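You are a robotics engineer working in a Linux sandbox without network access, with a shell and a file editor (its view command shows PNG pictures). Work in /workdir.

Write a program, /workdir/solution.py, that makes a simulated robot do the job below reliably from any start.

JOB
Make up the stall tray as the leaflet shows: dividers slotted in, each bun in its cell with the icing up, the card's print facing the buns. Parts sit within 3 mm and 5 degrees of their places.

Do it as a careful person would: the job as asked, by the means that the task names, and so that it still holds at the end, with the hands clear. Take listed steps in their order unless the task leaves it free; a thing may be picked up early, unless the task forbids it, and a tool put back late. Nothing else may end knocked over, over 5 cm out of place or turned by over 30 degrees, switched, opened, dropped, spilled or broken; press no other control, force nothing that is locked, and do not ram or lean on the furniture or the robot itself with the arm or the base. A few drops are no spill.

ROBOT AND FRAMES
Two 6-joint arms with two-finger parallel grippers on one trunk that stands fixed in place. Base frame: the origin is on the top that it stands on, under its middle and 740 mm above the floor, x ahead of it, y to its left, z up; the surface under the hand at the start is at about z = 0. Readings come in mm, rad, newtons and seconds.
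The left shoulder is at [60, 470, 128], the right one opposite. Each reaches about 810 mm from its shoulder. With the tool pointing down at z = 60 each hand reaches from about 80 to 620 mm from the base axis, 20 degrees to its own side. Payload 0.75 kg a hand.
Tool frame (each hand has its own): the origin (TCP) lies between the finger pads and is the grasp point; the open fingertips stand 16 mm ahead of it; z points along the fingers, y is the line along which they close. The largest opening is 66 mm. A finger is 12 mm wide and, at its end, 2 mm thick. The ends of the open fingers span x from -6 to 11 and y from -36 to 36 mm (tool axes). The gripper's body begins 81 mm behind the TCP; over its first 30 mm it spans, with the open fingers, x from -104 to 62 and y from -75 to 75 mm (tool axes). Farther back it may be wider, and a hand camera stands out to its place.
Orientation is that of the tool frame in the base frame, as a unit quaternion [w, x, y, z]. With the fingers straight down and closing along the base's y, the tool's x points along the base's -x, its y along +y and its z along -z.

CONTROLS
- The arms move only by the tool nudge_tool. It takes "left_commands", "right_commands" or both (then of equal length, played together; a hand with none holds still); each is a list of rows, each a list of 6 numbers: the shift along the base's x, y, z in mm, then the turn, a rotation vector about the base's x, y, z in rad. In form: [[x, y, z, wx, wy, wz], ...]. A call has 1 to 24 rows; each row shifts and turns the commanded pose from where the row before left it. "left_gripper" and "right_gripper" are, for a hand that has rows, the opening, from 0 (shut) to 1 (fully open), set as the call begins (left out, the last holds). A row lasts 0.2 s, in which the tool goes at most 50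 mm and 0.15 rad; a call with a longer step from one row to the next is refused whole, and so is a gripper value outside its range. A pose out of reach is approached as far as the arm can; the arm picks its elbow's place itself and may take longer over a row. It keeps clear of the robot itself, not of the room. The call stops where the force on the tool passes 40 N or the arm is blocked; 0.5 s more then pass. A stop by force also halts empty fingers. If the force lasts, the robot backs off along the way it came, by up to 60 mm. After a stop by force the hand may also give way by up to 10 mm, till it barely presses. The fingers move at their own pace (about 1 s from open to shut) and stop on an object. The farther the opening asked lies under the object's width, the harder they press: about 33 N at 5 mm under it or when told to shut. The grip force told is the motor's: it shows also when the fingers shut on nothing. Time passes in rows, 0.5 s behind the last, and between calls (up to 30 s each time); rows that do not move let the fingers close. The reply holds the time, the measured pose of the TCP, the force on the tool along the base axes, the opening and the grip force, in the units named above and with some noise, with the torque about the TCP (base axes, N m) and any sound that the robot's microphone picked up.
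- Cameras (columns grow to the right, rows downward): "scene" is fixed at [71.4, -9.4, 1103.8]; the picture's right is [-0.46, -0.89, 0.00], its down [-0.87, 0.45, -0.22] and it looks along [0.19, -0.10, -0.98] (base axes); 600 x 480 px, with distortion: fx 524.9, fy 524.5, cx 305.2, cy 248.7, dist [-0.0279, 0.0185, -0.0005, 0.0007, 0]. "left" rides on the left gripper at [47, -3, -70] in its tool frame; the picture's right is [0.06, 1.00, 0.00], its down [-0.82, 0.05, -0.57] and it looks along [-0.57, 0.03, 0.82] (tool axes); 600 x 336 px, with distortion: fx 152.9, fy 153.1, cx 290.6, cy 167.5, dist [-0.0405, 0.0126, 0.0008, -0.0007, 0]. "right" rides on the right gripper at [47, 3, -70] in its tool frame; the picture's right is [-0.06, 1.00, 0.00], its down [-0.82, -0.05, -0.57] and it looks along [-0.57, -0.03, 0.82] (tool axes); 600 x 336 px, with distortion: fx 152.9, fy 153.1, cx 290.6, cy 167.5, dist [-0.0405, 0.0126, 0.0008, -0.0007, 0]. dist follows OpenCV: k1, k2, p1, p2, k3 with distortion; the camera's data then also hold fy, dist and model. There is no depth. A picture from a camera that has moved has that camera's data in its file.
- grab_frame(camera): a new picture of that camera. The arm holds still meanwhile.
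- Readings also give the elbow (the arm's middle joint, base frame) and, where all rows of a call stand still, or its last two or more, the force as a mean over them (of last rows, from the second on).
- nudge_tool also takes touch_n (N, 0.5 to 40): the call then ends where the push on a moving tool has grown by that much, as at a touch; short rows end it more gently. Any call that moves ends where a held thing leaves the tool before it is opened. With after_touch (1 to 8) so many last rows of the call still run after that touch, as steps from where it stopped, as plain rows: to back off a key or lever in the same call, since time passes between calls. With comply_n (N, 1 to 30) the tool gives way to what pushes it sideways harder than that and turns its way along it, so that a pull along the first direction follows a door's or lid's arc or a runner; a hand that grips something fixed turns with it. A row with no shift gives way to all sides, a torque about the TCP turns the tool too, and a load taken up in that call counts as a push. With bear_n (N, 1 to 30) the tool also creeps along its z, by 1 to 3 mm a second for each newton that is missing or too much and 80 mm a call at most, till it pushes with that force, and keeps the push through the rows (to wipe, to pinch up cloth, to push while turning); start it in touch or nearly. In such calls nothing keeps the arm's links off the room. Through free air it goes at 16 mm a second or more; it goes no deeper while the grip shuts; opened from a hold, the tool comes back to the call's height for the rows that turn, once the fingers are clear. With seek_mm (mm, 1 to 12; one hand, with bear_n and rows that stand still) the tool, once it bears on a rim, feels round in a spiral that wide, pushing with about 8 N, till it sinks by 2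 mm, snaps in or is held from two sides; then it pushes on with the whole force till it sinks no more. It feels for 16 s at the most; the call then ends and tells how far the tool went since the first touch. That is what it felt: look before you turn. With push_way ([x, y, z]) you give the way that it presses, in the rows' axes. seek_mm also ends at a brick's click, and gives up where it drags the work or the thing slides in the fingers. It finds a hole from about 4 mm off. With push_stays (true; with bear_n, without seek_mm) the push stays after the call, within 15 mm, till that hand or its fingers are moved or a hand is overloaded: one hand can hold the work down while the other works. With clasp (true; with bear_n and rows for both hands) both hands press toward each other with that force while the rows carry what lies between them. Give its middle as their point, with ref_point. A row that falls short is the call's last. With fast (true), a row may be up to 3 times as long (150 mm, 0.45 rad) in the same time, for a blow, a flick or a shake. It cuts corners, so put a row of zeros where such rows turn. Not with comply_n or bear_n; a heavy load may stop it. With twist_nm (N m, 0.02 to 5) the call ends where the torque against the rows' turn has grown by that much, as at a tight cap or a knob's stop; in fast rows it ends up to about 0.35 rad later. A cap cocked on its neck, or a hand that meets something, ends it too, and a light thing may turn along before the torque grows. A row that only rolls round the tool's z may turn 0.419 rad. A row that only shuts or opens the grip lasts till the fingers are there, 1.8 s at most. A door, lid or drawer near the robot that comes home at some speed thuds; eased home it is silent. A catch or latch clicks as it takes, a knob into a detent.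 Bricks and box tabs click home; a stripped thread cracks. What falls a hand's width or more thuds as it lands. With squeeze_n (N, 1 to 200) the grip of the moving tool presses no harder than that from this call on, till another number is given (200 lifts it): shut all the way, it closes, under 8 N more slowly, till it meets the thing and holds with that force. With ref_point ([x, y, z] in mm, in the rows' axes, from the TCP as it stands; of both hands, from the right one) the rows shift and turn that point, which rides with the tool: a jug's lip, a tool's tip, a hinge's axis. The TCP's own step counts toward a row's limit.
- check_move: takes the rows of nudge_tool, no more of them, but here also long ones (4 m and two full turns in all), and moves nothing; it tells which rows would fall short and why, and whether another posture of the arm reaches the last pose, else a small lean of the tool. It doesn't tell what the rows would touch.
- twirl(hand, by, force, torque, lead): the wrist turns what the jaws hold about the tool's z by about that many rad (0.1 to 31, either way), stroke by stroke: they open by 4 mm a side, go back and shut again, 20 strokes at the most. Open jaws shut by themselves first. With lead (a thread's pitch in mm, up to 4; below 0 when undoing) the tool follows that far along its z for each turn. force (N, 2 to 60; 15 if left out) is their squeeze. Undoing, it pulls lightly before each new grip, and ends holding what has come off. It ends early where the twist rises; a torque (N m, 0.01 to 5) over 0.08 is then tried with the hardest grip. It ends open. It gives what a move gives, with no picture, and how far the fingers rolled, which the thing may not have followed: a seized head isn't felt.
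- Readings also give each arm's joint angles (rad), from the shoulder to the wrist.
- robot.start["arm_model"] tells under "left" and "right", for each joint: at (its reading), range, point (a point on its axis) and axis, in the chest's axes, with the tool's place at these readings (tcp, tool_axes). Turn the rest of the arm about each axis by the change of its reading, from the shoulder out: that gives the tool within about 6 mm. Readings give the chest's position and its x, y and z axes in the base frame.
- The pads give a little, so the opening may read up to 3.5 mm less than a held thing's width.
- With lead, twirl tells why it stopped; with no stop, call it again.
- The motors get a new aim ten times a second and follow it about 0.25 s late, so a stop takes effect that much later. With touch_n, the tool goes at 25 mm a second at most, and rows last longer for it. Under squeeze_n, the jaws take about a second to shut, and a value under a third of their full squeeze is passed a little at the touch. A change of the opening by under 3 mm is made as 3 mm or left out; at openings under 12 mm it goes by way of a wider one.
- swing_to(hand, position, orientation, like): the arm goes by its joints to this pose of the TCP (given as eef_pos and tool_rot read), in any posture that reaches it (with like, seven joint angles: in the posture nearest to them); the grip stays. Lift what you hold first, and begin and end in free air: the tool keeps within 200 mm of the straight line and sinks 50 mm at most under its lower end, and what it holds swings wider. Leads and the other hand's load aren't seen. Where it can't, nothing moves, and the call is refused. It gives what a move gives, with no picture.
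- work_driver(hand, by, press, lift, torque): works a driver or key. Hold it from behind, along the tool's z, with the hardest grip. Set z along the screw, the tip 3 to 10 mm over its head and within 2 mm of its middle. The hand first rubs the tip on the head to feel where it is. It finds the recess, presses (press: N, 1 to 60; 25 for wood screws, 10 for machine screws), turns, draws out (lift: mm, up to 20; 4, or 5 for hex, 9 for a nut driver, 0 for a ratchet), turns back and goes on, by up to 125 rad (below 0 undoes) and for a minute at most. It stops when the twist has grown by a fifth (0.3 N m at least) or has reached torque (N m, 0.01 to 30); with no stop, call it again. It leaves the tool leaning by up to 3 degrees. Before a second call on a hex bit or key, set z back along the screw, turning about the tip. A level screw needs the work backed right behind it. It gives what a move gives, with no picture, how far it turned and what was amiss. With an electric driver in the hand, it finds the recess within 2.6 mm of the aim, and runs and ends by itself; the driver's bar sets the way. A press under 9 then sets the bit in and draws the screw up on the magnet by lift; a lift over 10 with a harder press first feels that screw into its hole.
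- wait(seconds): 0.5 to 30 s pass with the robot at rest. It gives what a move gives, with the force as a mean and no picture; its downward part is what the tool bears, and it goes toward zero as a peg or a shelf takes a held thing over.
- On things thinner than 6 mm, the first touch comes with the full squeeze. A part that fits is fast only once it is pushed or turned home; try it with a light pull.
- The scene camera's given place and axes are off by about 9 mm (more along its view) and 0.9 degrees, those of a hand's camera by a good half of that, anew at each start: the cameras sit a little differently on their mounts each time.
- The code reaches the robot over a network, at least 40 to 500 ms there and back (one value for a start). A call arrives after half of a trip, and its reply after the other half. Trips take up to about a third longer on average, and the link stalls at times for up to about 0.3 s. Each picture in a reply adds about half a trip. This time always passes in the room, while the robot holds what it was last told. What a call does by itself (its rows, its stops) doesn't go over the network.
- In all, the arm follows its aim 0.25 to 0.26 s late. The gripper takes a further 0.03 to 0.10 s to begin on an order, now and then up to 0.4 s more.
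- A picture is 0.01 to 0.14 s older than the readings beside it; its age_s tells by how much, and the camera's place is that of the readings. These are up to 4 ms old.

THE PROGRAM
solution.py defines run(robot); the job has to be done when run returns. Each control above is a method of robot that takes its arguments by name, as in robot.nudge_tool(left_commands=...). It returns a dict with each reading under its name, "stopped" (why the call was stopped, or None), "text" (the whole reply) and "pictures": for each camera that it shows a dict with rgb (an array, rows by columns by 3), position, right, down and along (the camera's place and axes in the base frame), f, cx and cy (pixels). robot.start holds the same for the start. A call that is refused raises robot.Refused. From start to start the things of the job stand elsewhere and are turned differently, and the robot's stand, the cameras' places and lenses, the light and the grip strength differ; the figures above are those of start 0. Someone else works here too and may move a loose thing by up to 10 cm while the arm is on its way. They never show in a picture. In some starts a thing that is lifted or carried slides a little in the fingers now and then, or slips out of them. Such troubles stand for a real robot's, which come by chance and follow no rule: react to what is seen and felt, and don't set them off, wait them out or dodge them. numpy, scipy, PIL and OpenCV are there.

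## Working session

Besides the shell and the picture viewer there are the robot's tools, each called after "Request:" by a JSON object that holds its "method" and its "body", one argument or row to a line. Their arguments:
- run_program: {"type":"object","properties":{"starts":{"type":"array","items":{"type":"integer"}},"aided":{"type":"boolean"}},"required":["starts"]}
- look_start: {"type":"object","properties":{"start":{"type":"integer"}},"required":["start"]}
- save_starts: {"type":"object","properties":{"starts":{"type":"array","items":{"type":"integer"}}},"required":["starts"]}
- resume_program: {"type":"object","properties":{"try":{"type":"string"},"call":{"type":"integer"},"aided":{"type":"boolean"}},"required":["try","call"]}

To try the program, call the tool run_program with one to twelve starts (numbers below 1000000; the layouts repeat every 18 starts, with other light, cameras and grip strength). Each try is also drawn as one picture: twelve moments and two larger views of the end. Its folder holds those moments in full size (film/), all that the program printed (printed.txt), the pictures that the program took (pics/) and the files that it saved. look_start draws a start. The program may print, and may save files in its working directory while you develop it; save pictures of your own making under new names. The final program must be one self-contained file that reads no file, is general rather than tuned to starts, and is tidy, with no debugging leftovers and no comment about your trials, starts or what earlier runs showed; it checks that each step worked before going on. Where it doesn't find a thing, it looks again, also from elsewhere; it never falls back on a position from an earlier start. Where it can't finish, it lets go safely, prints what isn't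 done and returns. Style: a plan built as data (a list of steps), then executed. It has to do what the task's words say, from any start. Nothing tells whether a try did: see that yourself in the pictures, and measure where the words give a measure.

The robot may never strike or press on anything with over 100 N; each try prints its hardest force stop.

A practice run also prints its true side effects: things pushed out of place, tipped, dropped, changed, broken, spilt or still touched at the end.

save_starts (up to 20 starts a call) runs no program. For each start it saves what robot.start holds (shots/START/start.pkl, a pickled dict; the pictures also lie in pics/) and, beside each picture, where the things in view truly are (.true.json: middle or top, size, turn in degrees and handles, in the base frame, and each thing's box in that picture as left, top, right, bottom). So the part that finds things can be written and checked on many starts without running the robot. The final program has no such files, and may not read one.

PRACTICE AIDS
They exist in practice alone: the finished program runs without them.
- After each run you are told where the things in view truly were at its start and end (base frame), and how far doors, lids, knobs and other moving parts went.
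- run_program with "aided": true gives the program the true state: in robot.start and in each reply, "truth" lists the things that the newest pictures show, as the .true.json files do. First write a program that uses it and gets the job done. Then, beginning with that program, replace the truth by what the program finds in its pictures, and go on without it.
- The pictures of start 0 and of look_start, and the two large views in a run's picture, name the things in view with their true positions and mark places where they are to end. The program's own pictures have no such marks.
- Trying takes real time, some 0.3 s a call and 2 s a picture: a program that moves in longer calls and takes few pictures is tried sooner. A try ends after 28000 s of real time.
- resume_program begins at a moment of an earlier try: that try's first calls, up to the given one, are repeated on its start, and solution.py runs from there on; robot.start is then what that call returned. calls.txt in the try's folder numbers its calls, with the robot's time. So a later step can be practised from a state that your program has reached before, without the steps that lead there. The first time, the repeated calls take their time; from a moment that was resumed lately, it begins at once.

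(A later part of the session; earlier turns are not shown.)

Request:
{"method": "run_program", "body": {
  "starts": [51,52,54,55,56,57,58,59,61,65,66,67],
  "aided": true
}}

```text
start 51: the program ran to its end; ended at 927 s after 375 calls; force stops 0; side effects: none; picture: runs/023_start51/film.png
truly, at the start (base frame, mm): wooden stall tray middle [341.0, 74.0, 14.0], turned -9.0 degrees; long divider middle [385.0, 391.0, 17.0], turned 0.0 degrees; short divider middle [315.0, 351.0, 17.0], turned 0.0 degrees; short divider middle [315.0, 311.0, 17.0], turned 0.0 degrees; short divider middle [315.0, 271.0, 17.0], turned 0.0 degrees; stall card middle [475.0, 310.0, 41.0], turned 0.0 degrees; strawberry bun middle [327.0, -128.0, 19.0], turned 41.0 degrees; vanilla bun middle [471.0, -154.0, 19.0], turned 40.0 degrees; pandan bun middle [340.0, -329.0, 19.0], turned -78.0 degrees; chocolate bun middle [241.0, -430.0, 19.0], turned 102.0 degrees; pandan bun middle [347.0, -229.0, 19.0], turned 165.0 degrees; chocolate bun middle [406.0, -466.0, 19.0], turned 47.0 degrees; strawberry bun middle [463.0, -334.0, 19.0], turned -139.0 degrees; vanilla bun middle [214.0, -176.0, 19.0], turned -50.0 degrees; leaflet middle [642.0, -4.0, 133.0], turned -92.0 degrees; divider stand middle [385.0, 331.0, 12.0], turned -90.0 degrees
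truly, at the end (base frame, mm): wooden stall tray middle [354.0, 64.0, 14.0], turned -9.0 degrees; long divider middle [353.0, 56.0, 17.0], turned -9.0 degrees; short divider middle [424.0, 45.0, 17.0], turned -99.0 degrees; short divider middle [353.0, 56.0, 17.0], turned 81.0 degrees; short divider middle [282.0, 68.0, 17.0], turned 81.0 degrees; stall card middle [367.0, 138.0, 41.0], turned -9.0 degrees; strawberry bun middle [253.0, 109.0, 25.0], turned 24.0 degrees; vanilla bun middle [323.0, 96.0, 25.0], turned 40.0 degrees; pandan bun middle [240.0, 38.0, 25.0], turned -64.0 degrees; chocolate bun middle [466.0, 75.0, 25.0], turned -154.0 degrees; pandan bun middle [395.0, 86.0, 25.0], turned 149.0 degrees; chocolate bun middle [311.0, 25.0, 25.0], turned 78.0 degrees; strawberry bun middle [383.0, 15.0, 25.0], turned -124.0 degrees; vanilla bun middle [454.0, 4.0, 25.0], turned -79.0 degrees; rod guide middle [300.0, 570.0, 8.0], turned -90.0 degrees; rod guide middle [300.0, 640.0, 8.0], turned -90.0 degrees
JUDGE True lo0.3 sh0.7 sh0.3 sh0.2 ca1.3 st1.4 va1.3 pa1.1 ch1.0 pa0.7 ch1.3 st0.3 va0.4
the tray is made up
calls 375 robot time 927.1 real 1362 cpu 156

start 52: the program ran to its end; ended at 1092 s after 407 calls; force stops 0; side effects: none; picture: runs/023_start52/film.png
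truly, at the start (base frame, mm): wooden stall tray middle [412.0, 58.0, 14.0], turned -83.0 degrees; long divider middle [447.0, 410.0, 17.0], turned 5.0 degrees; short divider middle [381.0, 364.0, 17.0], turned 5.0 degrees; short divider middle [384.0, 324.0, 17.0], turned 5.0 degrees; short divider middle [388.0, 284.0, 17.0], turned 5.0 degrees; stall card middle [544.0, 338.0, 41.0], turned 5.0 degrees; strawberry bun middle [475.0, -327.0, 19.0], turned -124.0 degrees; vanilla bun middle [482.0, -166.0, 19.0], turned 56.0 degrees; pandan bun middle [294.0, -230.0, 19.0], turned -71.0 degrees; chocolate bun middle [198.0, 83.0, 19.0], turned -98.0 degrees; pandan bun middle [254.0, -48.0, 19.0], turned 178.0 degrees; chocolate bun middle [188.0, -316.0, 19.0], turned -125.0 degrees; strawberry bun middle [320.0, -374.0, 19.0], turned -14.0 degrees; vanilla bun middle [387.0, -177.0, 19.0], turned -157.0 degrees; leaflet middle [639.0, 20.0, 133.0], turned -90.0 degrees; divider stand middle [452.0, 350.0, 12.0], turned -85.0 degrees
truly, at the end (base frame, mm): wooden stall tray middle [411.0, 60.0, 14.0], turned -83.0 degrees; long divider middle [403.0, 59.0, 17.0], turned 97.0 degrees; short divider middle [412.0, -12.0, 17.0], turned 7.0 degrees; short divider middle [403.0, 59.0, 17.0], turned 7.0 degrees; short divider middle [394.0, 131.0, 17.0], turned 7.0 degrees; stall card middle [486.0, 69.0, 41.0], turned -83.0 degrees; strawberry bun middle [426.0, 172.0, 25.0], turned -18.0 degrees; vanilla bun middle [435.0, 101.0, 25.0], turned 148.0 degrees; pandan bun middle [354.0, 163.0, 25.0], turned -2.0 degrees; chocolate bun middle [453.0, -43.0, 25.0], turned -113.0 degrees; pandan bun middle [444.0, 29.0, 25.0], turned 163.0 degrees; chocolate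 bun middle [363.0, 91.0, 25.0], turned 85.0 degrees; strawberry bun middle [372.0, 19.0, 25.0], turned 32.0 degrees; vanilla bun middle [381.0, -52.0, 25.0], turned -143.0 degrees; rod guide middle [300.0, 570.0, 8.0], turned -90.0 degrees; piston middle [375.0, 575.0, 44.0], turned -90.0 degrees
step 10: the pandan bun or its neighbour has been moved @ 275
JUDGE True lo0.1 sh0.6 sh0.1 sh0.5 ca0.2 st1.4 va1.9 pa1.6 ch1.3 pa1.2 ch0.6 st0.3 va0.8
the tray is made up
calls 407 robot time 1091.8 real 1536 cpu 219

start 54: the program ran to its end; ended at 1181 s after 541 calls; force stops 0; side effects: none; picture: runs/023_start54/film.png
truly, at the start (base frame, mm): wooden stall tray middle [308.0, 5.0, 14.0], turned -4.0 degrees; long divider middle [413.0, 321.0, 17.0], turned 6.0 degrees; short divider middle [347.0, 274.0, 17.0], turned 6.0 degrees; short divider middle [351.0, 234.0, 17.0], turned 6.0 degrees; short divider middle [355.0, 194.0, 17.0], turned 6.0 degrees; stall card middle [510.0, 250.0, 41.0], turned 6.0 degrees; strawberry bun middle [320.0, -454.0, 19.0], turned -5.0 degrees; vanilla bun middle [328.0, -542.0, 19.0], turned 99.0 degrees; pandan bun middle [106.0, -192.0, 19.0], turned -151.0 degrees; chocolate bun middle [482.0, -165.0, 19.0], turned -102.0 degrees; pandan bun middle [395.0, -302.0, 19.0], turned -165.0 degrees; chocolate bun middle [270.0, -321.0, 19.0], turned 12.0 degrees; strawberry bun middle [331.0, -171.0, 19.0], turned -109.0 degrees; vanilla bun middle [521.0, -341.0, 19.0], turned -104.0 degrees; divider stand middle [419.0, 261.0, 12.0], turned -84.0 degrees; leaflet middle [639.0, -80.0, 133.0], turned -90.0 degrees
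truly, at the end (base frame, mm): wooden stall tray middle [306.0, 21.0, 14.0], turned -6.0 degrees; long divider middle [305.0, 13.0, 17.0], turned 174.0 degrees; short divider middle [377.0, 5.0, 17.0], turned -96.0 degrees; short divider middle [305.0, 13.0, 17.0], turned -96.0 degrees; short divider middle [233.0, 21.0, 17.0], turned 84.0 degrees; stall card middle [315.0, 96.0, 41.0], turned -6.0 degrees; strawberry bun middle [338.0, -26.0, 25.0], turned 24.0 degrees; vanilla bun middle [409.0, -34.0, 25.0], turned 167.0 degrees; pandan bun middle [346.0, 46.0, 25.0], turned -12.0 degrees; chocolate bun middle [417.0, 37.0, 25.0], turned -98.0 degrees; pandan bun middle [194.0, -11.0, 25.0], turned -153.0 degrees; chocolate bun middle [265.0, -19.0, 25.0], turned 12.0 degrees; strawberry bun middle [201.0, 60.0, 25.0], turned -106.0 degrees; vanilla bun middle [273.0, 54.0, 25.0], turned -63.0 degrees; rod guide middle [300.0, 470.0, 8.0], turned -90.0 degrees; thumb nut middle [235.0, 555.0, 11.0], turned -90.0 degrees
step 2: the short divider does not go into its slots @ 70
step 5: the card has slipped in the fingers @ 176
JUDGE True lo0.2 sh0.7 sh0.2 sh0.6 ca1.1 st0.5 va1.4 pa1.6 ch0.9 pa0.5 ch0.6 st1.0 va0.2
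the tray is made up
calls 541 robot time 1181.0 real 1628 cpu 146

start 55: the program ran to its end; ended at 966 s after 417 calls; force stops 0; side effects: none; picture: runs/023_start55/film.png
truly, at the start (base frame, mm): wooden stall tray middle [355.0, 31.0, 14.0], turned 179.0 degrees; long divider middle [301.0, 312.0, 17.0], turned -10.0 degrees; short divider middle [225.0, 285.0, 17.0], turned -10.0 degrees; short divider middle [217.0, 246.0, 17.0], turned -10.0 degrees; short divider middle [210.0, 207.0, 17.0], turned -10.0 degrees; stall card middle [375.0, 218.0, 41.0], turned -10.0 degrees; strawberry bun middle [530.0, -394.0, 19.0], turned 35.0 degrees; vanilla bun middle [208.0, -442.0, 19.0], turned 59.0 degrees; pandan bun middle [391.0, -255.0, 19.0], turned 22.0 degrees; chocolate bun middle [142.0, -205.0, 19.0], turned -80.0 degrees; pandan bun middle [261.0, -228.0, 19.0], turned -125.0 degrees; chocolate bun middle [336.0, -476.0, 19.0], turned -106.0 degrees; strawberry bun middle [357.0, -162.0, 19.0], turned 101.0 degrees; vanilla bun middle [481.0, -301.0, 19.0], turned 95.0 degrees; divider stand middle [290.0, 253.0, 12.0], turned -100.0 degrees; leaflet middle [638.0, -32.0, 133.0], turned -89.0 degrees
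truly, at the end (base frame, mm): wooden stall tray middle [344.0, 30.0, 14.0], turned 179.0 degrees; long divider middle [344.0, 38.0, 17.0], turned -1.0 degrees; short divider middle [272.0, 40.0, 17.0], turned -91.0 degrees; short divider middle [344.0, 38.0, 17.0], turned 89.0 degrees; short divider middle [416.0, 37.0, 17.0], turned -91.0 degrees; stall card middle [341.0, -45.0, 41.0], turned 179.0 degrees; strawberry bun middle [309.0, 74.0, 25.0], turned 64.0 degrees; vanilla bun middle [238.0, 78.0, 25.0], turned -76.0 degrees; pandan bun middle [453.0, 72.0, 25.0], turned 37.0 degrees; chocolate bun middle [235.0, 5.0, 25.0], turned -110.0 degrees; pandan bun middle [307.0, 3.0, 25.0], turned -34.0 degrees; chocolate bun middle [381.0, 73.0, 25.0], turned -61.0 degrees; strawberry bun middle [451.0, 0.0, 25.0], turned 102.0 degrees; vanilla bun middle [378.0, 0.0, 25.0], turned -38.0 degrees; rod guide middle [300.0, 470.0, 8.0], turned -90.0 degrees; piston middle [375.0, 475.0, 44.0], turned -90.0 degrees
step 1: the long divider does not go into its slots @ 40
JUDGE True lo0.1 sh0.3 sh0.1 sh0.8 ca1.8 st0.5 va2.0 pa0.6 ch1.2 pa0.3 ch0.4 st0.7 va2.4
the tray is made up
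calls 417 robot time 966.1 real 1368 cpu 134

start 56: the program ran to its end; ended at 1112 s after 441 calls; force stops 0; side effects: none; picture: runs/023_start56/film.png
truly, at the start (base frame, mm): wooden stall tray middle [330.0, 16.0, 14.0], turned -89.0 degrees; long divider middle [386.0, 347.0, 17.0], turned 3.0 degrees; short divider middle [319.0, 303.0, 17.0], turned 3.0 degrees; short divider middle [321.0, 263.0, 17.0], turned 3.0 degrees; short divider middle [323.0, 223.0, 17.0], turned 3.0 degrees; stall card middle [481.0, 272.0, 41.0], turned 3.0 degrees; strawberry bun middle [528.0, -371.0, 19.0], turned -138.0 degrees; vanilla bun middle [129.0, -38.0, 19.0], turned 132.0 degrees; pandan bun middle [243.0, -257.0, 19.0], turned 97.0 degrees; chocolate bun middle [385.0, -307.0, 19.0], turned 173.0 degrees; pandan bun middle [324.0, -415.0, 19.0], turned -66.0 degrees; chocolate bun middle [195.0, -384.0, 19.0], turned 77.0 degrees; strawberry bun middle [381.0, -221.0, 19.0], turned -154.0 degrees; vanilla bun middle [56.0, -170.0, 19.0], turned -135.0 degrees; leaflet middle [562.0, -45.0, 133.0], turned -89.0 degrees; divider stand middle [390.0, 287.0, 12.0], turned -87.0 degrees
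truly, at the end (base frame, mm): wooden stall tray middle [330.0, 29.0, 14.0], turned -89.0 degrees; long divider middle [321.0, 29.0, 17.0], turned 91.0 degrees; short divider middle [323.0, -43.0, 17.0], turned -179.0 degrees; short divider middle [321.0, 28.0, 17.0], turned -179.0 degrees; short divider middle [320.0, 101.0, 17.0], turned 1.0 degrees; stall card middle [405.0, 29.0, 41.0], turned -89.0 degrees; strawberry bun middle [286.0, -7.0, 25.0], turned -110.0 degrees; vanilla bun middle [356.0, 65.0, 25.0], turned -3.0 degrees; pandan bun middle [358.0, -6.0, 25.0], turned 96.0 degrees; chocolate bun middle [360.0, -79.0, 25.0], turned -173.0 degrees; pandan bun middle [285.0, 137.0, 25.0], turned 175.0 degrees; chocolate bun middle [284.0, 64.0, 25.0], turned -74.0 degrees; strawberry bun middle [355.0, 137.0, 25.0], turned -153.0 degrees; vanilla bun middle [288.0, -80.0, 25.0], turned -179.0 degrees; piston middle [325.0, 525.0, 44.0], turned -90.0 degrees; rod guide middle [250.0, 520.0, 8.0], turned -90.0 degrees
JUDGE True lo1.0 sh0.8 sh1.3 sh0.3 ca1.4 st1.2 va1.5 pa0.8 ch0.5 pa1.2 ch1.4 st1.0 va0.3
the tray is made up
calls 441 robot time 1111.5 real 1578 cpu 194

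start 57: the program ran to its end; ended at 984 s after 437 calls; force stops 0; side effects: none; picture: runs/023_start57/film.png
truly, at the start (base frame, mm): wooden stall tray middle [425.0, 56.0, 14.0], turned -87.0 degrees; long divider middle [431.0, 418.0, 17.0], turned -8.0 degrees; short divider middle [356.0, 387.0, 17.0], turned -8.0 degrees; short divider middle [351.0, 348.0, 17.0], turned -8.0 degrees; short divider middle [345.0, 308.0, 17.0], turned -8.0 degrees; stall card middle [509.0, 326.0, 41.0], turned -8.0 degrees; strawberry bun middle [436.0, -354.0, 19.0], turned 126.0 degrees; vanilla bun middle [470.0, -217.0, 19.0], turned -61.0 degrees; pandan bun middle [270.0, -292.0, 19.0], turned 151.0 degrees; chocolate bun middle [159.0, 11.0, 19.0], turned -149.0 degrees; pandan bun middle [609.0, -274.0, 19.0], turned 4.0 degrees; chocolate bun middle [401.0, -456.0, 19.0], turned 8.0 degrees; strawberry bun middle [355.0, -176.0, 19.0], turned -172.0 degrees; vanilla bun middle [206.0, -101.0, 19.0], turned -170.0 degrees; divider stand middle [423.0, 358.0, 12.0], turned -98.0 degrees; leaflet middle [636.0, 33.0, 133.0], turned -89.0 degrees
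truly, at the end (base frame, mm): wooden stall tray middle [409.0, 50.0, 14.0], turned -86.0 degrees; long divider middle [400.0, 49.0, 17.0], turned 94.0 degrees; short divider middle [405.0, -22.0, 17.0], turned 3.0 degrees; short divider middle [400.0, 49.0, 17.0], turned 4.0 degrees; short divider middle [396.0, 122.0, 17.0], turned 4.0 degrees; stall card middle [484.0, 54.0, 41.0], turned -86.0 degrees; strawberry bun middle [367.0, 11.0, 25.0], turned 141.0 degrees; vanilla bun middle [372.0, -61.0, 25.0], turned -46.0 degrees; pandan bun middle [358.0, 155.0, 25.0], turned -132.0 degrees; chocolate bun middle [445.0, -56.0, 25.0], turned 166.0 degrees; pandan bun middle [439.0, 15.0, 25.0], turned 19.0 degrees; chocolate bun middle [362.0, 83.0, 25.0], turned 55.0 degrees; strawberry bun middle [429.0, 160.0, 25.0], turned -128.0 degrees; vanilla bun middle [434.0, 88.0, 25.0], turned -141.0 degrees; rod guide middle [300.0, 570.0, 8.0], turned -90.0 degrees; piston middle [375.0, 575.0, 44.0], turned -90.0 degrees
step 3: the short divider does not go into its slots @ 100
JUDGE True lo1.1 sh0.7 sh1.1 sh1.1 ca1.3 st0.5 va0.4 pa1.1 ch0.6 pa0.5 ch0.6 st0.6 va0.7
the tray is made up
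calls 437 robot time 983.5 real 1423 cpu 147

start 58: the program ran to its end; ended at 1193 s after 461 calls; force stops 0; side effects: none; picture: runs/023_start58/film.png
truly, at the start (base frame, mm): wooden stall tray middle [387.0, 62.0, 14.0], turned -87.0 degrees; long divider middle [362.0, 403.0, 17.0], turned 0.0 degrees; short divider middle [292.0, 363.0, 17.0], turned 0.0 degrees; short divider middle [292.0, 323.0, 17.0], turned 0.0 degrees; short divider middle [292.0, 283.0, 17.0], turned 0.0 degrees; stall card middle [452.0, 324.0, 41.0], turned 0.0 degrees; strawberry bun middle [332.0, -322.0, 19.0], turned -174.0 degrees; vanilla bun middle [490.0, -357.0, 19.0], turned -100.0 degrees; pandan bun middle [628.0, -274.0, 19.0], turned -59.0 degrees; chocolate bun middle [282.0, -200.0, 19.0], turned -95.0 degrees; pandan bun middle [139.0, -319.0, 19.0], turned -53.0 degrees; chocolate bun middle [219.0, 12.0, 19.0], turned 121.0 degrees; strawberry bun middle [370.0, -202.0, 19.0], turned 178.0 degrees; vanilla bun middle [496.0, -270.0, 19.0], turned 99.0 degrees; leaflet middle [620.0, 21.0, 133.0], turned -86.0 degrees; divider stand middle [362.0, 343.0, 12.0], turned -90.0 degrees
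truly, at the end (base frame, mm): wooden stall tray middle [394.0, 56.0, 14.0], turned -86.0 degrees; long divider middle [386.0, 56.0, 17.0], turned 94.0 degrees; short divider middle [390.0, -16.0, 17.0], turned -176.0 degrees; short divider middle [386.0, 55.0, 17.0], turned -176.0 degrees; short divider middle [381.0, 127.0, 17.0], turned 4.0 degrees; stall card middle [470.0, 61.0, 41.0], turned -86.0 degrees; strawberry bun middle [352.0, 17.0, 25.0], turned -159.0 degrees; vanilla bun middle [357.0, -55.0, 25.0], turned -69.0 degrees; pandan bun middle [344.0, 162.0, 25.0], turned 91.0 degrees; chocolate bun middle [430.0, -50.0, 25.0], turned -111.0 degrees; pandan bun middle [425.0, 22.0, 25.0], turned 143.0 degrees; chocolate bun middle [347.0, 89.0, 25.0], turned 152.0 degrees; strawberry bun middle [414.0, 166.0, 25.0], turned -108.0 degrees; vanilla bun middle [420.0, 94.0, 25.0], turned 114.0 degrees; rod guide middle [300.0, 570.0, 8.0], turned -90.0 degrees; piston middle [375.0, 575.0, 44.0], turned -90.0 degrees
JUDGE True lo0.6 sh0.3 sh0.4 sh1.1 ca0.7 st0.5 va0.6 pa0.6 ch0.6 pa2.0 ch0.6 st0.6 va0.7
the tray is made up
calls 461 robot time 1192.4 real 1718 cpu 220

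start 59: the program ran to its end; ended at 1187 s after 519 calls; force stops 0; side effects: none; picture: runs/023_start59/film.png
truly, at the start (base frame, mm): wooden stall tray middle [263.0, 45.0, 14.0], turned 179.0 degrees; long divider middle [487.0, 365.0, 17.0], turned 4.0 degrees; short divider middle [421.0, 319.0, 17.0], turned 4.0 degrees; short divider middle [424.0, 279.0, 17.0], turned 4.0 degrees; short divider middle [427.0, 239.0, 17.0], turned 4.0 degrees; stall card middle [583.0, 292.0, 41.0], turned 4.0 degrees; strawberry bun middle [441.0, -255.0, 19.0], turned 63.0 degrees; vanilla bun middle [505.0, -384.0, 19.0], turned -173.0 degrees; pandan bun middle [223.0, -145.0, 19.0], turned -60.0 degrees; chocolate bun middle [460.0, -104.0, 19.0], turned -111.0 degrees; pandan bun middle [520.0, -494.0, 19.0], turned -95.0 degrees; chocolate bun middle [261.0, -420.0, 19.0], turned 148.0 degrees; strawberry bun middle [350.0, -398.0, 19.0], turned 102.0 degrees; vanilla bun middle [264.0, -271.0, 19.0], turned 118.0 degrees; leaflet middle [626.0, -40.0, 133.0], turned -91.0 degrees; divider stand middle [492.0, 305.0, 12.0], turned -86.0 degrees
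truly, at the end (base frame, mm): wooden stall tray middle [262.0, 40.0, 14.0], turned 178.0 degrees; long divider middle [262.0, 48.0, 17.0], turned -2.0 degrees; short divider middle [190.0, 50.0, 17.0], turned -92.0 degrees; short divider middle [263.0, 48.0, 17.0], turned -92.0 degrees; short divider middle [334.0, 45.0, 17.0], turned -92.0 degrees; stall card middle [259.0, -35.0, 41.0], turned 178.0 degrees; strawberry bun middle [368.0, 8.0, 25.0], turned 78.0 degrees; vanilla bun middle [155.0, 88.0, 25.0], turned -143.0 degrees; pandan bun middle [226.0, 12.0, 25.0], turned 18.0 degrees; chocolate bun middle [153.0, 15.0, 25.0], turned -61.0 degrees; pandan bun middle [371.0, 80.0, 25.0], turned -51.0 degrees; chocolate bun middle [299.0, 83.0, 25.0], turned 178.0 degrees; strawberry bun middle [227.0, 85.0, 25.0], turned 132.0 degrees; vanilla bun middle [296.0, 10.0, 25.0], turned 118.0 degrees; rod guide middle [300.0, 520.0, 8.0], turned -90.0 degrees; piston middle [375.0, 525.0, 44.0], turned -90.0 degrees
step 1: the left arm was stopped: stopped in row 10 (left hand): the held thing left the tool; the commanded pose is now the measured one @ 20
step 4: the short divider has slipped in the fingers @ 127
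step 5: the card does not sit in its slots @ 190
JUDGE True lo0.3 sh0.5 sh0.7 sh0.6 ca0.6 st1.0 va1.3 pa1.6 ch0.8 pa0.5 ch0.6 st0.6 va0.7
the tray is made up
calls 519 robot time 1186.3 real 1645 cpu 160

start 61: the program ran to its end; ended at 1119 s after 465 calls; force stops 0; side effects: none; picture: runs/023_start61/film.png
truly, at the start (base frame, mm): wooden stall tray middle [412.0, 57.0, 14.0], turned -90.0 degrees; long divider middle [346.0, 424.0, 17.0], turned 6.0 degrees; short divider middle [280.0, 377.0, 17.0], turned 6.0 degrees; short divider middle [285.0, 338.0, 17.0], turned 6.0 degrees; short divider middle [289.0, 298.0, 17.0], turned 6.0 degrees; stall card middle [444.0, 354.0, 41.0], turned 6.0 degrees; strawberry bun middle [510.0, -427.0, 19.0], turned -68.0 degrees; vanilla bun middle [515.0, -299.0, 19.0], turned 51.0 degrees; pandan bun middle [110.0, -200.0, 19.0], turned -56.0 degrees; chocolate bun middle [282.0, -206.0, 19.0], turned 94.0 degrees; pandan bun middle [367.0, -184.0, 19.0], turned 63.0 degrees; chocolate bun middle [467.0, -208.0, 19.0], turned 178.0 degrees; strawberry bun middle [209.0, 114.0, 19.0], turned 173.0 degrees; vanilla bun middle [231.0, 28.0, 19.0], turned -30.0 degrees; leaflet middle [631.0, 49.0, 133.0], turned -88.0 degrees; divider stand middle [352.0, 365.0, 12.0], turned -84.0 degrees
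truly, at the end (base frame, mm): wooden stall tray middle [409.0, 64.0, 14.0], turned -90.0 degrees; long divider middle [401.0, 64.0, 17.0], turned 90.0 degrees; short divider middle [401.0, -8.0, 17.0], turned 0.0 degrees; short divider middle [401.0, 63.0, 17.0], turned 0.0 degrees; short divider middle [401.0, 135.0, 17.0], turned 0.0 degrees; stall card middle [484.0, 63.0, 41.0], turned -90.0 degrees; strawberry bun middle [366.0, 29.0, 25.0], turned -24.0 degrees; vanilla bun middle [364.0, -44.0, 25.0], turned 83.0 degrees; pandan bun middle [365.0, 171.0, 25.0], turned -4.0 degrees; chocolate bun middle [366.0, 100.0, 25.0], turned 79.0 degrees; pandan bun middle [438.0, 26.0, 25.0], turned 62.0 degrees; chocolate bun middle [436.0, -42.0, 25.0], turned -169.0 degrees; strawberry bun middle [438.0, 172.0, 25.0], turned -156.0 degrees; vanilla bun middle [438.0, 99.0, 25.0], turned -15.0 degrees; rod guide middle [300.0, 570.0, 8.0], turned -90.0 degrees; piston middle [375.0, 575.0, 44.0], turned -90.0 degrees
JUDGE True lo0.0 sh1.0/1 sh1.0 sh0.0 ca1.1 st1.0 va1.4 pa2.2 ch2.2 pa1.0 ch1.0 st1.4 va1.0
the tray is made up
calls 465 robot time 1118.5 real 1576 cpu 166

start 65: the program ran to its end; ended at 1053 s after 438 calls; force stops 0; side effects: none; picture: runs/023_start65/film.png
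truly, at the start (base frame, mm): wooden stall tray middle [427.0, 40.0, 14.0], turned -92.0 degrees; long divider middle [371.0, 374.0, 17.0], turned -1.0 degrees; short divider middle [300.0, 336.0, 17.0], turned -1.0 degrees; short divider middle [299.0, 296.0, 17.0], turned -1.0 degrees; short divider middle [299.0, 256.0, 17.0], turned -1.0 degrees; stall card middle [459.0, 292.0, 41.0], turned -1.0 degrees; strawberry bun middle [74.0, -156.0, 19.0], turned 86.0 degrees; vanilla bun middle [253.0, 148.0, 19.0], turned -138.0 degrees; pandan bun middle [423.0, -247.0, 19.0], turned 32.0 degrees; chocolate bun middle [622.0, -262.0, 19.0], turned 99.0 degrees; pandan bun middle [455.0, -162.0, 19.0], turned 180.0 degrees; chocolate bun middle [85.0, -274.0, 19.0], turned 118.0 degrees; strawberry bun middle [163.0, -11.0, 19.0], turned 115.0 degrees; vanilla bun middle [474.0, -336.0, 19.0], turned 161.0 degrees; divider stand middle [370.0, 314.0, 12.0], turned -91.0 degrees; leaflet middle [648.0, 34.0, 133.0], turned -91.0 degrees
truly, at the end (base frame, mm): wooden stall tray middle [430.0, 46.0, 14.0], turned -92.0 degrees; long divider middle [422.0, 46.0, 17.0], turned 88.0 degrees; short divider middle [419.0, -26.0, 17.0], turned 178.0 degrees; short divider middle [422.0, 47.0, 17.0], turned 178.0 degrees; short divider middle [425.0, 119.0, 17.0], turned 178.0 degrees; stall card middle [506.0, 42.0, 41.0], turned -92.0 degrees; strawberry bun middle [385.0, 11.0, 25.0], turned 40.0 degrees; vanilla bun middle [460.0, 81.0, 25.0], turned -122.0 degrees; pandan bun middle [391.0, 156.0, 25.0], turned 121.0 degrees; chocolate bun middle [454.0, -63.0, 25.0], turned 114.0 degrees; pandan bun middle [457.0, 8.0, 25.0], turned 179.0 degrees; chocolate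 bun middle [389.0, 83.0, 25.0], turned -77.0 degrees; strawberry bun middle [462.0, 153.0, 25.0], turned 147.0 degrees; vanilla bun middle [382.0, -59.0, 25.0], turned 177.0 degrees; rod guide middle [300.0, 570.0, 8.0], turned -90.0 degrees; piston middle [375.0, 575.0, 44.0], turned -90.0 degrees
step 9: the chocolate bun is not where it was @ 245
JUDGE True lo0.3 sh0.9 sh0.7 sh0.6 ca1.5 st0.3 va0.8 pa1.1 ch0.2 pa1.3 ch1.8 st0.6 va1.4
the tray is made up
calls 438 robot time 1052.6 real 1530 cpu 176

start 66: the program ran to its end; ended at 839 s after 358 calls; force stops 0; side effects: none; picture: runs/023_start66/film.png
truly, at the start (base frame, mm): wooden stall tray middle [400.0, 73.0, 14.0], turned -88.0 degrees; long divider middle [392.0, 428.0, 17.0], turned -13.0 degrees; short divider middle [315.0, 404.0, 17.0], turned -13.0 degrees; short divider middle [306.0, 365.0, 17.0], turned -13.0 degrees; short divider middle [297.0, 326.0, 17.0], turned -13.0 degrees; stall card middle [462.0, 330.0, 41.0], turned -13.0 degrees; strawberry bun middle [428.0, -462.0, 19.0], turned 19.0 degrees; vanilla bun middle [509.0, -392.0, 19.0], turned -4.0 degrees; pandan bun middle [281.0, -338.0, 19.0], turned 58.0 degrees; chocolate bun middle [119.0, -47.0, 19.0], turned -171.0 degrees; pandan bun middle [291.0, -149.0, 19.0], turned 109.0 degrees; chocolate bun middle [441.0, -172.0, 19.0], turned 93.0 degrees; strawberry bun middle [246.0, 114.0, 19.0], turned 131.0 degrees; vanilla bun middle [391.0, -305.0, 19.0], turned -82.0 degrees; leaflet middle [639.0, 20.0, 133.0], turned -90.0 degrees; divider stand middle [379.0, 369.0, 12.0], turned -103.0 degrees
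truly, at the end (base frame, mm): wooden stall tray middle [400.0, 76.0, 14.0], turned -87.0 degrees; long divider middle [393.0, 75.0, 17.0], turned 93.0 degrees; short divider middle [397.0, 3.0, 17.0], turned 3.0 degrees; short divider middle [393.0, 75.0, 17.0], turned 3.0 degrees; short divider middle [389.0, 147.0, 17.0], turned 3.0 degrees; stall card middle [476.0, 80.0, 41.0], turned -87.0 degrees; strawberry bun middle [359.0, 37.0, 25.0], turned 63.0 degrees; vanilla bun middle [362.0, -36.0, 25.0], turned 26.0 degrees; pandan bun middle [351.0, 182.0, 25.0], turned 131.0 degrees; chocolate bun middle [355.0, 109.0, 25.0], turned -125.0 degrees; pandan bun middle [432.0, 41.0, 25.0], turned 140.0 degrees; chocolate bun middle [435.0, -31.0, 25.0], turned 93.0 degrees; strawberry bun middle [423.0, 186.0, 25.0], turned 160.0 degrees; vanilla bun middle [427.0, 113.0, 25.0], turned -6.0 degrees; rod guide middle [300.0, 570.0, 8.0], turned -90.0 degrees; piston middle [375.0, 575.0, 44.0], turned -90.0 degrees
JUDGE True lo1.1 sh0.9 sh1.1 sh1.4 ca0.6 st1.0 va1.0 pa2.2 ch1.5 pa0.7 ch1.0 st1.3 va1.9
the tray is made up
calls 358 robot time 838.6 real 1189 cpu 115

start 67: the program ran to its end; ended at 1469 s after 573 calls; force stops 0; side effects: none; picture: runs/023_start67/film.png
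truly, at the start (base frame, mm): wooden stall tray middle [406.0, 35.0, 14.0], turned 87.0 degrees; long divider middle [343.0, 414.0, 17.0], turned -6.0 degrees; short divider middle [269.0, 381.0, 17.0], turned -6.0 degrees; short divider middle [265.0, 342.0, 17.0], turned -6.0 degrees; short divider middle [261.0, 302.0, 17.0], turned -6.0 degrees; stall card middle [424.0, 325.0, 41.0], turned -6.0 degrees; strawberry bun middle [408.0, -423.0, 19.0], turned -48.0 degrees; vanilla bun middle [578.0, -227.0, 19.0], turned 118.0 degrees; pandan bun middle [275.0, -178.0, 19.0], turned 77.0 degrees; chocolate bun middle [170.0, 166.0, 19.0], turned -50.0 degrees; pandan bun middle [446.0, -317.0, 19.0], turned -87.0 degrees; chocolate bun middle [168.0, -255.0, 19.0], turned -108.0 degrees; strawberry bun middle [238.0, 28.0, 19.0], turned 140.0 degrees; vanilla bun middle [390.0, -227.0, 19.0], turned 75.0 degrees; divider stand middle [336.0, 354.0, 12.0], turned -96.0 degrees; leaflet middle [644.0, 59.0, 133.0], turned -91.0 degrees
truly, at the end (base frame, mm): wooden stall tray middle [418.0, 25.0, 14.0], turned 85.0 degrees; long divider middle [425.0, 25.0, 17.0], turned 85.0 degrees; short divider middle [431.0, 97.0, 17.0], turned -5.0 degrees; short divider middle [425.0, 25.0, 17.0], turned -5.0 degrees; short divider middle [419.0, -47.0, 17.0], turned -5.0 degrees; stall card middle [343.0, 32.0, 41.0], turned 85.0 degrees; strawberry bun middle [465.0, 57.0, 25.0], turned 85.0 degrees; vanilla bun middle [471.0, 129.0, 25.0], turned -34.0 degrees; pandan bun middle [394.0, 65.0, 25.0], turned -125.0 degrees; chocolate bun middle [399.0, 136.0, 25.0], turned -26.0 degrees; pandan bun middle [452.0, -85.0, 25.0], turned -94.0 degrees; chocolate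 bun middle [458.0, -12.0, 25.0], turned -125.0 degrees; strawberry bun middle [380.0, -80.0, 25.0], turned 108.0 degrees; vanilla bun middle [386.0, -8.0, 25.0], turned 145.0 degrees; rod guide middle [300.0, 570.0, 8.0], turned -90.0 degrees; piston middle [375.0, 575.0, 44.0], turned -90.0 degrees
step 11: the chocolate bun or its neighbour has been moved @ 393
JUDGE True lo1.2 sh0.8 sh1.2 sh1.6/1 ca0.5 st0.7 va1.1 pa1.9 ch1.1 pa1.5 ch2.8 st0.0 va0.3
the tray is made up
calls 573 robot time 1468.7 real 1970 cpu 215
```

```bash
cd /workdir && echo 55; awk '/== step 1 /,/== step 2/' runs/023_start55/diag.txt | head -50; echo 54;  awk '/== step 2 /,/== step 3/' runs/023_start54/diag.txt | head -40; echo 57; awk '/== step 3 /,/== step 4/' runs/023_start57/diag.txt | head -40
```

```text
55
== step 1 long divider stand t 31.4 call 11
     11 plan left ++40/+0 None left ++40/+0
     13 spot long divider stand 0.67 [-0.49 -0.07 -0.08 -0.21  0.02 -0.04]
     15 spot long divider stand 0.66 [-0.15  0.02 -0.06 -0.09  0.01 -0.04]
     18 took left open 4.2 slip [ 0.54  0.   -0.19  0.    0.06 -0.  ]
     22 slide [ 0.75  0.6  -0.28]
     22 seen [ -6.59   1.42 176.17] tilt 0.2 true-seen [-6.3  2.4  0.8] tilt 1 [ 0.8  0.4 -0.3]
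     24 slide [0.25 1.4  0.  ]
     24 seen [-5.23  3.2  68.38] tilt 2.6 true-seen [-2.7  0.7 -0.4] tilt 3 [0.3 1.4 0. ]
     26 slide [0.25 1.2  0.  ]
     26 seen [-1.69 -1.12 46.47] tilt 2.8 true-seen [-2.2  0.1 -0.5] tilt 2 [0.3 1.2 0. ]
     29 settle [-0.4  0.8 -0.4]
     30 stage 0 [-1.8 -0.8 -0.7 25.6 39.7] -> [-2.7  0.3  1.5 17.2 32.5]
     31 slide [0.35 1.2  0.2 ]
     31 seen [-2.2   1.28 41.9 ] tilt 3.1 true-seen [-1.7  0.6 -0.9] tilt 3 [0.3 1.3 0.2]
     33 stage 1 [-2.8  0.6  2.  17.  32.8] -> [ 0.3  2.2  1.9 15.  19.6]
     34 slide [0.35 1.   0.4 ]
     34 seen [-5.79  2.98 34.4 ] tilt 0.8 true-seen [ 0.9 -0.1  0.6] tilt 2 [0.3 1.3 0.4]
     36 stage 1 [-6.   2.4  3.6 15.3 19.5] -> [ 1.2 -0.1 -0.2 15.  19. ]
     37 slide [0.25 1.8  1.68]
     37 seen [-4.91  0.82 35.45] tilt 2.0 true-seen [ 1.   1.1 -1.5] tilt 2 [-0.1  3.   1.7]
     39 stage 1 [-5.3  1.9 -0.1 13.4 23.6] -> [ 0.5  1.5  0.6 15.  19.8]
     40 slide [0.35 1.6  3.32]
     40 seen [-4.86  1.88 35.02] tilt 2.6 true-seen [ 1.  0. -1.] tilt 2 [-0.4  3.9  3.3]
step 1: the long divider does not go into its slots @ 40
  == 46 stock long divider left [208.92 470.09 271.  ]
     46 plan left ++40/+0 None left ++40/+0
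     52 stood [ 0.09 -0.29  0.   -0.12 -0.18  0.01] tip z 16.30854137905804
     55 gauge -0.5
     56 regrip left at [460.55 383.8 ] open 4.2 slip [-0.78 -0.   -0.78 -0.    0.05  0.  ]
     59 slide [-0.05  0.8   0.98]
     59 seen [ -4.11   4.8  146.65] tilt 0.8 true-seen [-3.8  0.1 -1.7] tilt 0 [-0.3  1.5  1. ]
     61 slide [0.15 0.4  0.48]
     61 seen [-0.96 -1.08 67.11] tilt 2.5 true-seen [-0.9  0.1 -1.1] tilt 2 [0.  0.7 0.5]
     63 slide [0.05 0.67 0.9 ]
     63 seen [ 3.06  0.88 50.42] tilt 3.3 true-seen [-0.9  0.2 -2.4] tilt 3 [-0.2  1.3  0.9]
     65 settle [-0.6 -0.2 -1.3]
     66 stage 0 [-2.8 -0.3  0.7 24.7 39.5] -> [-0.6  0.2 -0.6 13.7 28.5]
     67 slide [0.05 0.4  0.2 ]
     67 seen [ 0.09  0.37 37.25] tilt 2.1 true-seen [-0.9 -0.4 -1.3] tilt 2 [0.  0.5 0.2]
     69 stage 1 [-0.5  0.1 -0.9 14.8 25.7] -> [ 1.8 -0.3  0.  11.6 14.2]
     70 slide [ 0.15 -0.93  0.5 ]
     70 seen [-0.01 -0.36 28.94] tilt 0.8 true-seen [-0.9  0.3  0.1] tilt 1 [ 0.  -0.6  0.5]
     71 stage 2 [-0.1  0.5  0.2  9.9 14. ] -> [ 1.1 -0.2  0.7 -0.3 -0.1]
     72 slide [0.1 0.2 0.9]
     72 seen [ 0.89 -0.46 18.18] tilt 0.5 true-seen [-0.6  0.5 -1.2] tilt 0 [-0.1  0.8  0.9]
     76 spot long divider lost 0.86 [ 0.2   0.07 -0.62  0.06 -0.48  0.15]
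== step 2 short divider stand t 190.4 call 76
54
== step 2 short divider stand t 102.7 call 41
     41 plan left +-30/+10 None left +-30/+10
     44 spot short divider stand 0.82 [-1.17  0.15 -0.01  0.43  0.    0.  ]
     46 spot short divider stand 0.59 [-0.66 -0.05  0.21  0.05 -0.02  0.09]
     49 took left open 4.2 slip [-0.16  0.    0.12  0.   -0.06  0.  ]
     52 slide [ 2.35 -0.2   0.3 ]
     52 seen [-73.79  -1.74 128.13] tilt 0.7 true-seen [-0.8  1.5 -0.1] tilt 0 [ 2.3 -0.4  0.3]
     54 slide [ 2.25 -0.2   0.3 ]
     54 seen [-71.71  -1.43  69.12] tilt 5.2 true-seen [-0.9  1.3 -0.1] tilt 6 [ 2.2 -0.4  0.3]
     56 slide [2.15 0.   0.2 ]
     56 seen [-72.48  -1.24  50.66] tilt 5.6 true-seen [-0.1  1.2  0.3] tilt 6 [ 2.1 -0.1  0.2]
     56 settle [-0.1 -0.1  0.5]
     57 stage 0 [-2.3 -0.1 -0.9 26.5 40.9] -> [-2.5  0.  -0.3 16.5 31.7]
     58 slide [ 3.9  -0.53  0.  ]
     58 seen [-72.03  -2.71  40.66] tilt 6.0 true-seen [-0.6  2.6  0.3] tilt 6 [ 3.9 -0.5 -0. ]
     60 stage 1 [-3.9  0.2 -0.3 16.  31.5] -> [-0.8  1.1  0.3 15.9 19.5]
     61 slide [ 3.4  -3.07 -1.76]
     61 seen [-71.14  -2.77  33.38] tilt 3.1 true-seen [-0.4  2.5  2.6] tilt 2 [ 3.8 -2.1 -1.8]
     63 stage 1 [-3.4  0.9  0.7 12.4 20.4] -> [-1.4  1.9  2.  17.  21.3]
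     64 slide [ 3.95 -4.8  -3.12]
     64 seen [-69.17  -4.63  34.66] tilt 2.7 true-seen [-0.1  2.3  3.3] tilt 1 [ 4.6 -3.1 -3.1]
     66 stage 1 [-5.2  1.6  4.1 14.2 21.2] -> [ 0.4  1.2  0.9 16.2 19.7]
     67 slide [ 3.75 -4.93 -3.99]
     67 seen [-68.92  -2.63  35.29] tilt 2.4 true-seen [-0.6  2.3  3.7] tilt 1 [ 4.6 -2.7 -4. ]
     68 settle [-0.1 -0.6 -2.5]
     69 stage 0 [-2.8  0.   0.5 23.5 36.4] -> [-0.9  0.2  0.4 14.7 28.8]
     70 slide [ 3.65 -4.53 -3.99]
     70 seen [-71.27   0.18  39.06] tilt 5.6 true-seen [-0.5  2.3  2.9] tilt 3 [ 4.5 -2.3 -4. ]
step 2: the short divider does not go into its slots @ 70
  == 74 stock short divider left [346.33 468.36 157.73]
     74 plan left +-30/+10 None left +-30/+10
     79 stood [ 1.16 -2.01  0.   -0.29 -0.09 -0.13] tip z 13.209977450261025
     82 gauge 2.0
     83 regrip left at [359.75 416.39] open 4.2 slip [1.21 0.   0.11 0.   0.11 0.  ]
     86 slide [-0.1  0.   0. ]
     86 seen [-70.92   0.54 130.48] tilt 0.3 true-seen [ 0.3  0.  -0.5] tilt 0 [-0.1 -0.   0. ]
     88 slide [0.  0.6 0.5]
     88 seen [-69.73   1.36  72.98] tilt 4.8 true-seen [ 0.   0.3 -1. ] tilt 5 [-0.1  0.3  0.5]
     90 slide [0.  0.4 0.3]
     90 seen [-71.1    1.44  51.87] tilt 6.0 true-seen [ 0.4  0.1 -0.9] tilt 6 [-0.1  0.2  0.3]
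57
== step 3 short divider stand t 171.7 call 71
     71 plan left +-30/+10 None left +-30/+10
     73 spot short divider stand 0.85 [-1.63  0.03 -0.01 -0.   -0.    0.07]
     75 spot short divider stand 0.83 [-1.31 -0.    0.1  -0.   -0.02  0.04]
     78 took left open 4.2 slip [-0.18 -0.   -0.2  -0.   -0.11  0.  ]
     81 slide [2.8 0.  0.1]
     81 seen [  2.13   3.96 129.86] tilt 0.4 true-seen [-0.5 -1.1  1.1] tilt 1 [ 2.8 -0.1  0.1]
     83 slide [2.7 1.2 0.1]
     83 seen [-0.32  1.44 69.23] tilt 5.2 true-seen [-0.2 -0.4 -0.2] tilt 5 [2.7 1.1 0.1]
     85 slide [2.8 0.6 0.3]
     85 seen [ 1.01  1.83 51.39] tilt 5.6 true-seen [-0.5 -0.9  0.6] tilt 6 [2.7 0.4 0.3]
     89 settle [ 0.2 -0.5 -0.4]
     90 stage 0 [-2.4 -0.5 -1.1 25.6 40.2] -> [-4.  -1.7 -1.6 17.6 33.6]
     91 slide [2.65 0.2  0.  ]
     91 seen [ 1.85  3.47 42.63] tilt 6.6 true-seen [-1.2 -0.5  0.4] tilt 7 [2.7 0.2 0. ]
     93 stage 1 [-4.7 -2.  -1.9 17.2 34.2] -> [ 2.1 -1.5 -1.5 15.3 18.6]
     94 slide [ 2.95  0.53 -1.18]
     94 seen [ 1.13  4.9  35.05] tilt 2.6 true-seen [ 0.7 -1.   1. ] tilt 3 [ 3.2  1.2 -1.2]
     96 stage 1 [-5.4 -1.7 -0.7 14.8 21.3] -> [ 2.7 -0.7 -0.7 15.1 17.8]
     97 slide [ 2.9   0.4  -1.85]
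     97 seen [ 0.64  0.11 33.64] tilt 1.9 true-seen [-0.1 -0.1  0.4] tilt 2 [ 3.3  1.4 -1.8]
     99 stage 1 [-0.5 -0.5 -0.8 14.3 19. ] -> [ 2.3  0.3 -0.7 15.3 18.5]
     100 slide [ 3.    0.6  -2.43]
     100 seen [ 0.01  0.9  34.42] tilt 1.9 true-seen [ 0.6 -0.9  0.6] tilt 2 [ 3.5  1.9 -2.4]
step 3: the short divider does not go into its slots @ 100
  == 105 stock short divider left [350.85 469.51 125.81]
     105 plan left +-30/+10 None left +-30/+10
     110 stood [ 1.72 -3.06  0.   -0.48 -0.18  0.1 ] tip z 15.785338028158108
     113 gauge 2.7
     114 regrip left at [183.7  237.25] open 4.2 slip [ 0.55  0.   -0.84  0.    0.16  0.  ]
     117 slide [ 0.2  -0.53  1.68]
     117 seen [ -0.07   1.5  128.75] tilt 1.6 true-seen [ 0.7 -0.5  1.2] tilt 2 [-0.2 -1.5  1.7]
     119 slide [-0.2  -0.4   1.65]
     119 seen [ 0.41  2.09 70.82] tilt 5.5 true-seen [ 0.3 -0.1  1.2] tilt 5 [-0.6 -1.3  1.6]
     121 slide [-0.35 -0.4   1.55]
     121 seen [ 0.03  0.99 50.48] tilt 5.5 true-seen [ 0.6 -0.   1.5] tilt 5 [-0.7 -1.3  1.5]
     121 settle [-0.1 -0.4  0.4]
     122 stage 0 [-2.1 -0.3  0.3 26.4 40.7] -> [-2.9 -0.7 -0.1 15.5 30.9]
     123 slide [ 0.1  -0.6   1.65]
     123 seen [ 0.05  2.42 40.06] tilt 6.0 true-seen [-0.5 -1.4  0.9] tilt 5 [-0.3 -1.5  1.6]
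```

```bash
cd /workdir && echo 59; awk '/== step 5 /,/== step 6/' runs/023_start59/diag.txt | grep -B8 -A3 "does not sit"; awk '/== step 1 /,/== step 2/' runs/023_start59/diag.txt | head -24; echo 67; awk '/== step 11 /,/== step 12/' runs/023_start67/diag.txt; tail -22 runs/023_start67/diag.txt
```

```text
59
     181 seen [-5.07 83.24 57.21] tilt 10.7 true-seen [-0.5 -0.4 -0.2] tilt 11 [ 1.7  0.8 -0.2]
     183 stage 1 [-1.4 -0.5 -0.2  9.4 24.2] -> [ 1.6  0.9  0.9 14.2 17.1]
     184 slide [ 1.6  0.4 -0.2]
     184 seen [-1.32 83.27 56.3 ] tilt 2.2 true-seen [-0.   0.7 -0.3] tilt 2 [ 1.8  0.4 -0.2]
     185 stage 2 [-0.   0.1 -0.4 13.8 16.9] -> [1.4 2.  2.5 0.8 0.2]
     186 slide [2.25 0.2  0.  ]
     186 seen [ 0.76 83.4  40.66] tilt 0.6 true-seen [-1.1  0.6  0.3] tilt 1 [ 2.2  0.2 -0. ]
     190 spot card lost 0.84 [-0.52 -0.36 -4.86  0.86  0.81  0.1 ]
step 5: the card does not sit in its slots @ 190
  == 197 stock card tray [264.82 -31.71   1.14]
     197 plan right -+14/+0 None right -+14/+0
     199 spot card tray 0.83 [ 1.57 -0.3  -0.    0.26  0.   -0.24]
== step 1 long divider stand t 33.2 call 11
     11 plan left ++40/+0 None left ++40/+0
     13 spot long divider stand 0.83 [-0.38  0.03 -0.03 -0.06 -0.   -0.04]
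     15 spot long divider stand 0.81 [-0.14  0.04  0.09 -0.01 -0.04 -0.04]
     18 took left open 4.2 slip [-1.06  0.    0.81  0.    0.1   0.  ]
  !! call 19 stopped in row 10 (left hand): the held thing left the tool; the commanded pose is now the measured one ["left joints allow a turn about the tool's z of: [3.316, -2.793]", 'stopped in row 10 (left hand): the held thing left the tool; the commanded pose is now the measured one']
step 1: the left arm was stopped: stopped in row 10 (left hand): the held thing left the tool; the commanded pose is now the measured one @ 20
     28 spot long divider lost 0.53 [ 1.14 -9.04  4.19  1.2  -0.41 -4.05]
     28 traced [510.43 355.75  13.73] yaw 1 pitch -1 tilt 146 [0.82] [([514.0, 356.0, 24.0], 0.0, 0)]
     32 traced [509.75 359.56  25.06] yaw -179 pitch 0 tilt 3 [0.85 0.94 0.97] [([514.0, 356.0, 24.0], 0.0, 0)]
     32 spot long divider lost 0.64 [-0.07  0.62 -0.83  2.99  0.03 -0.04]
     32 spot long divider lost 0.68 [-0.41 -0.1  -1.12  2.28  0.13 -0.03]
  == 32 stock long divider table [510.13 360.26  12.96]
     32 plan left --40/+0 None left --40/+0
     34 spot long divider table 0.82 [-0.29  0.5  -1.35  0.32  0.15 -0.17]
     36 spot long divider table 0.77 [ 0.15 -0.59 -0.22 -0.36  0.4   0.03]
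     39 took left open 4.2 slip [-0.33 -0.    0.64 -0.    0.07  0.  ]
     45 stood [-0.6   0.7   0.   -0.16 -0.1   0.07] tip z 14.072629168304623
     48 gauge 1.1
     49 regrip left at [491.93 456.09] open 4.2 slip [ 0.63  0.   -0.11  0.   -0.05 -0.  ]
     52 slide [-0.45 -0.6   0.3 ]
     52 seen [ -0.37  -0.21 178.33] tilt 0.5 true-seen [-1.5 -0.8  1.7] tilt 0 [-0.5 -0.8  0.3]
     54 slide [-1.45  0.4  -0.4 ]
     54 seen [ 2.18 -0.24 72.19] tilt 3.7 true-seen [-0.  -0.7 -0.2] tilt 3 [-1.4  0.7 -0.4]
67
== step 11 chocolate bun table t 983.0 call 391
     393 spot chocolate bun table [ 0.24  0.12 -0.32]
step 11: the chocolate bun or its neighbour has been moved @ 393
  == 399 stock chocolate bun table [ 224.36 -267.58   19.  ]
     401 spot chocolate bun table [ 0.13  0.19 -0.32]
     403 spot chocolate bun table [ 0.29  0.12 -0.14]
     407 took right open 49.2 at [ 3.27 -0.15  6.55] F 3.0
     409 seen [-37.55 -34.32  82.03] tilt 0.2 true-seen [ 0.6  1.3 -0. ] tilt 0 []
     411 seen [-35.24 -34.93  35.69] tilt 0.3 true-seen [ 0.4  1.  -0.7] tilt 1 []
     415 settle [0.5 0.1 0.6]
     416 seen [-35.6  -35.07  27.69] tilt 0.2 true-seen [ 0.7  1.2 -0.7] tilt 0 []
     417 settle [-0.2  0.1  0.9]
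     420 spot chocolate bun tray [-1.33  0.47 -0.06]
     420 check [ 0.4   1.35 -0.06] true [1.2  1.12 0.  ]
== step 12 strawberry bun table t 1050.8 call 420
== step 11 chocolate bun tray t 1432.4 call 560
     563 spot chocolate bun tray [-0.08  0.14 -0.05]
    recheck True
     563 check [ 0.53  1.44 -0.11] true [2.63 0.93 0.  ]
== step 12 strawberry bun tray t 1439.2 call 563
     556 spot vanilla bun tray [ 0.56 -1.07 -0.02]
     556 spot pandan bun tray [ 1.15  0.1  -0.  ]
     556 spot chocolate bun tray [-0.36  2.06 -0.04]
     556 spot pandan bun tray [ 0.32 -0.67 -0.01]
     556 spot chocolate bun tray [ 2.79 -1.46  0.01]
     556 spot strawberry bun tray [ 2.17 -1.37 -0.  ]
     556 spot vanilla bun tray [ 2.04 -0.8  -0.  ]
== step 6 strawberry bun tray t 1418.9 call 556
     560 spot strawberry bun tray [-0.08  0.46  0.02]
    recheck True
     560 check [0.1  0.46 0.04] true [0.09 0.7  0.  ]
== step 11 chocolate bun tray t 1432.4 call 560
     563 spot chocolate bun tray [-0.08  0.14 -0.05]
    recheck True
     563 check [ 0.53  1.44 -0.11] true [2.63 0.93 0.  ]
== step 12 strawberry bun tray t 1439.2 call 563
     567 spot strawberry bun tray [0.09 0.34 0.03]
    recheck True
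     567 check [-0.82 -1.18  0.06] true [-0.03 -0.03  0.  ]
JUDGE True lo1.2 sh0.8 sh1.2 sh1.6/1 ca0.5 st0.7 va1.1 pa1.9 ch1.1 pa1.5 ch2.8 st0.0 va0.3
the tray is made up
calls 573 robot time 1468.7 real 1970 cpu 215
```

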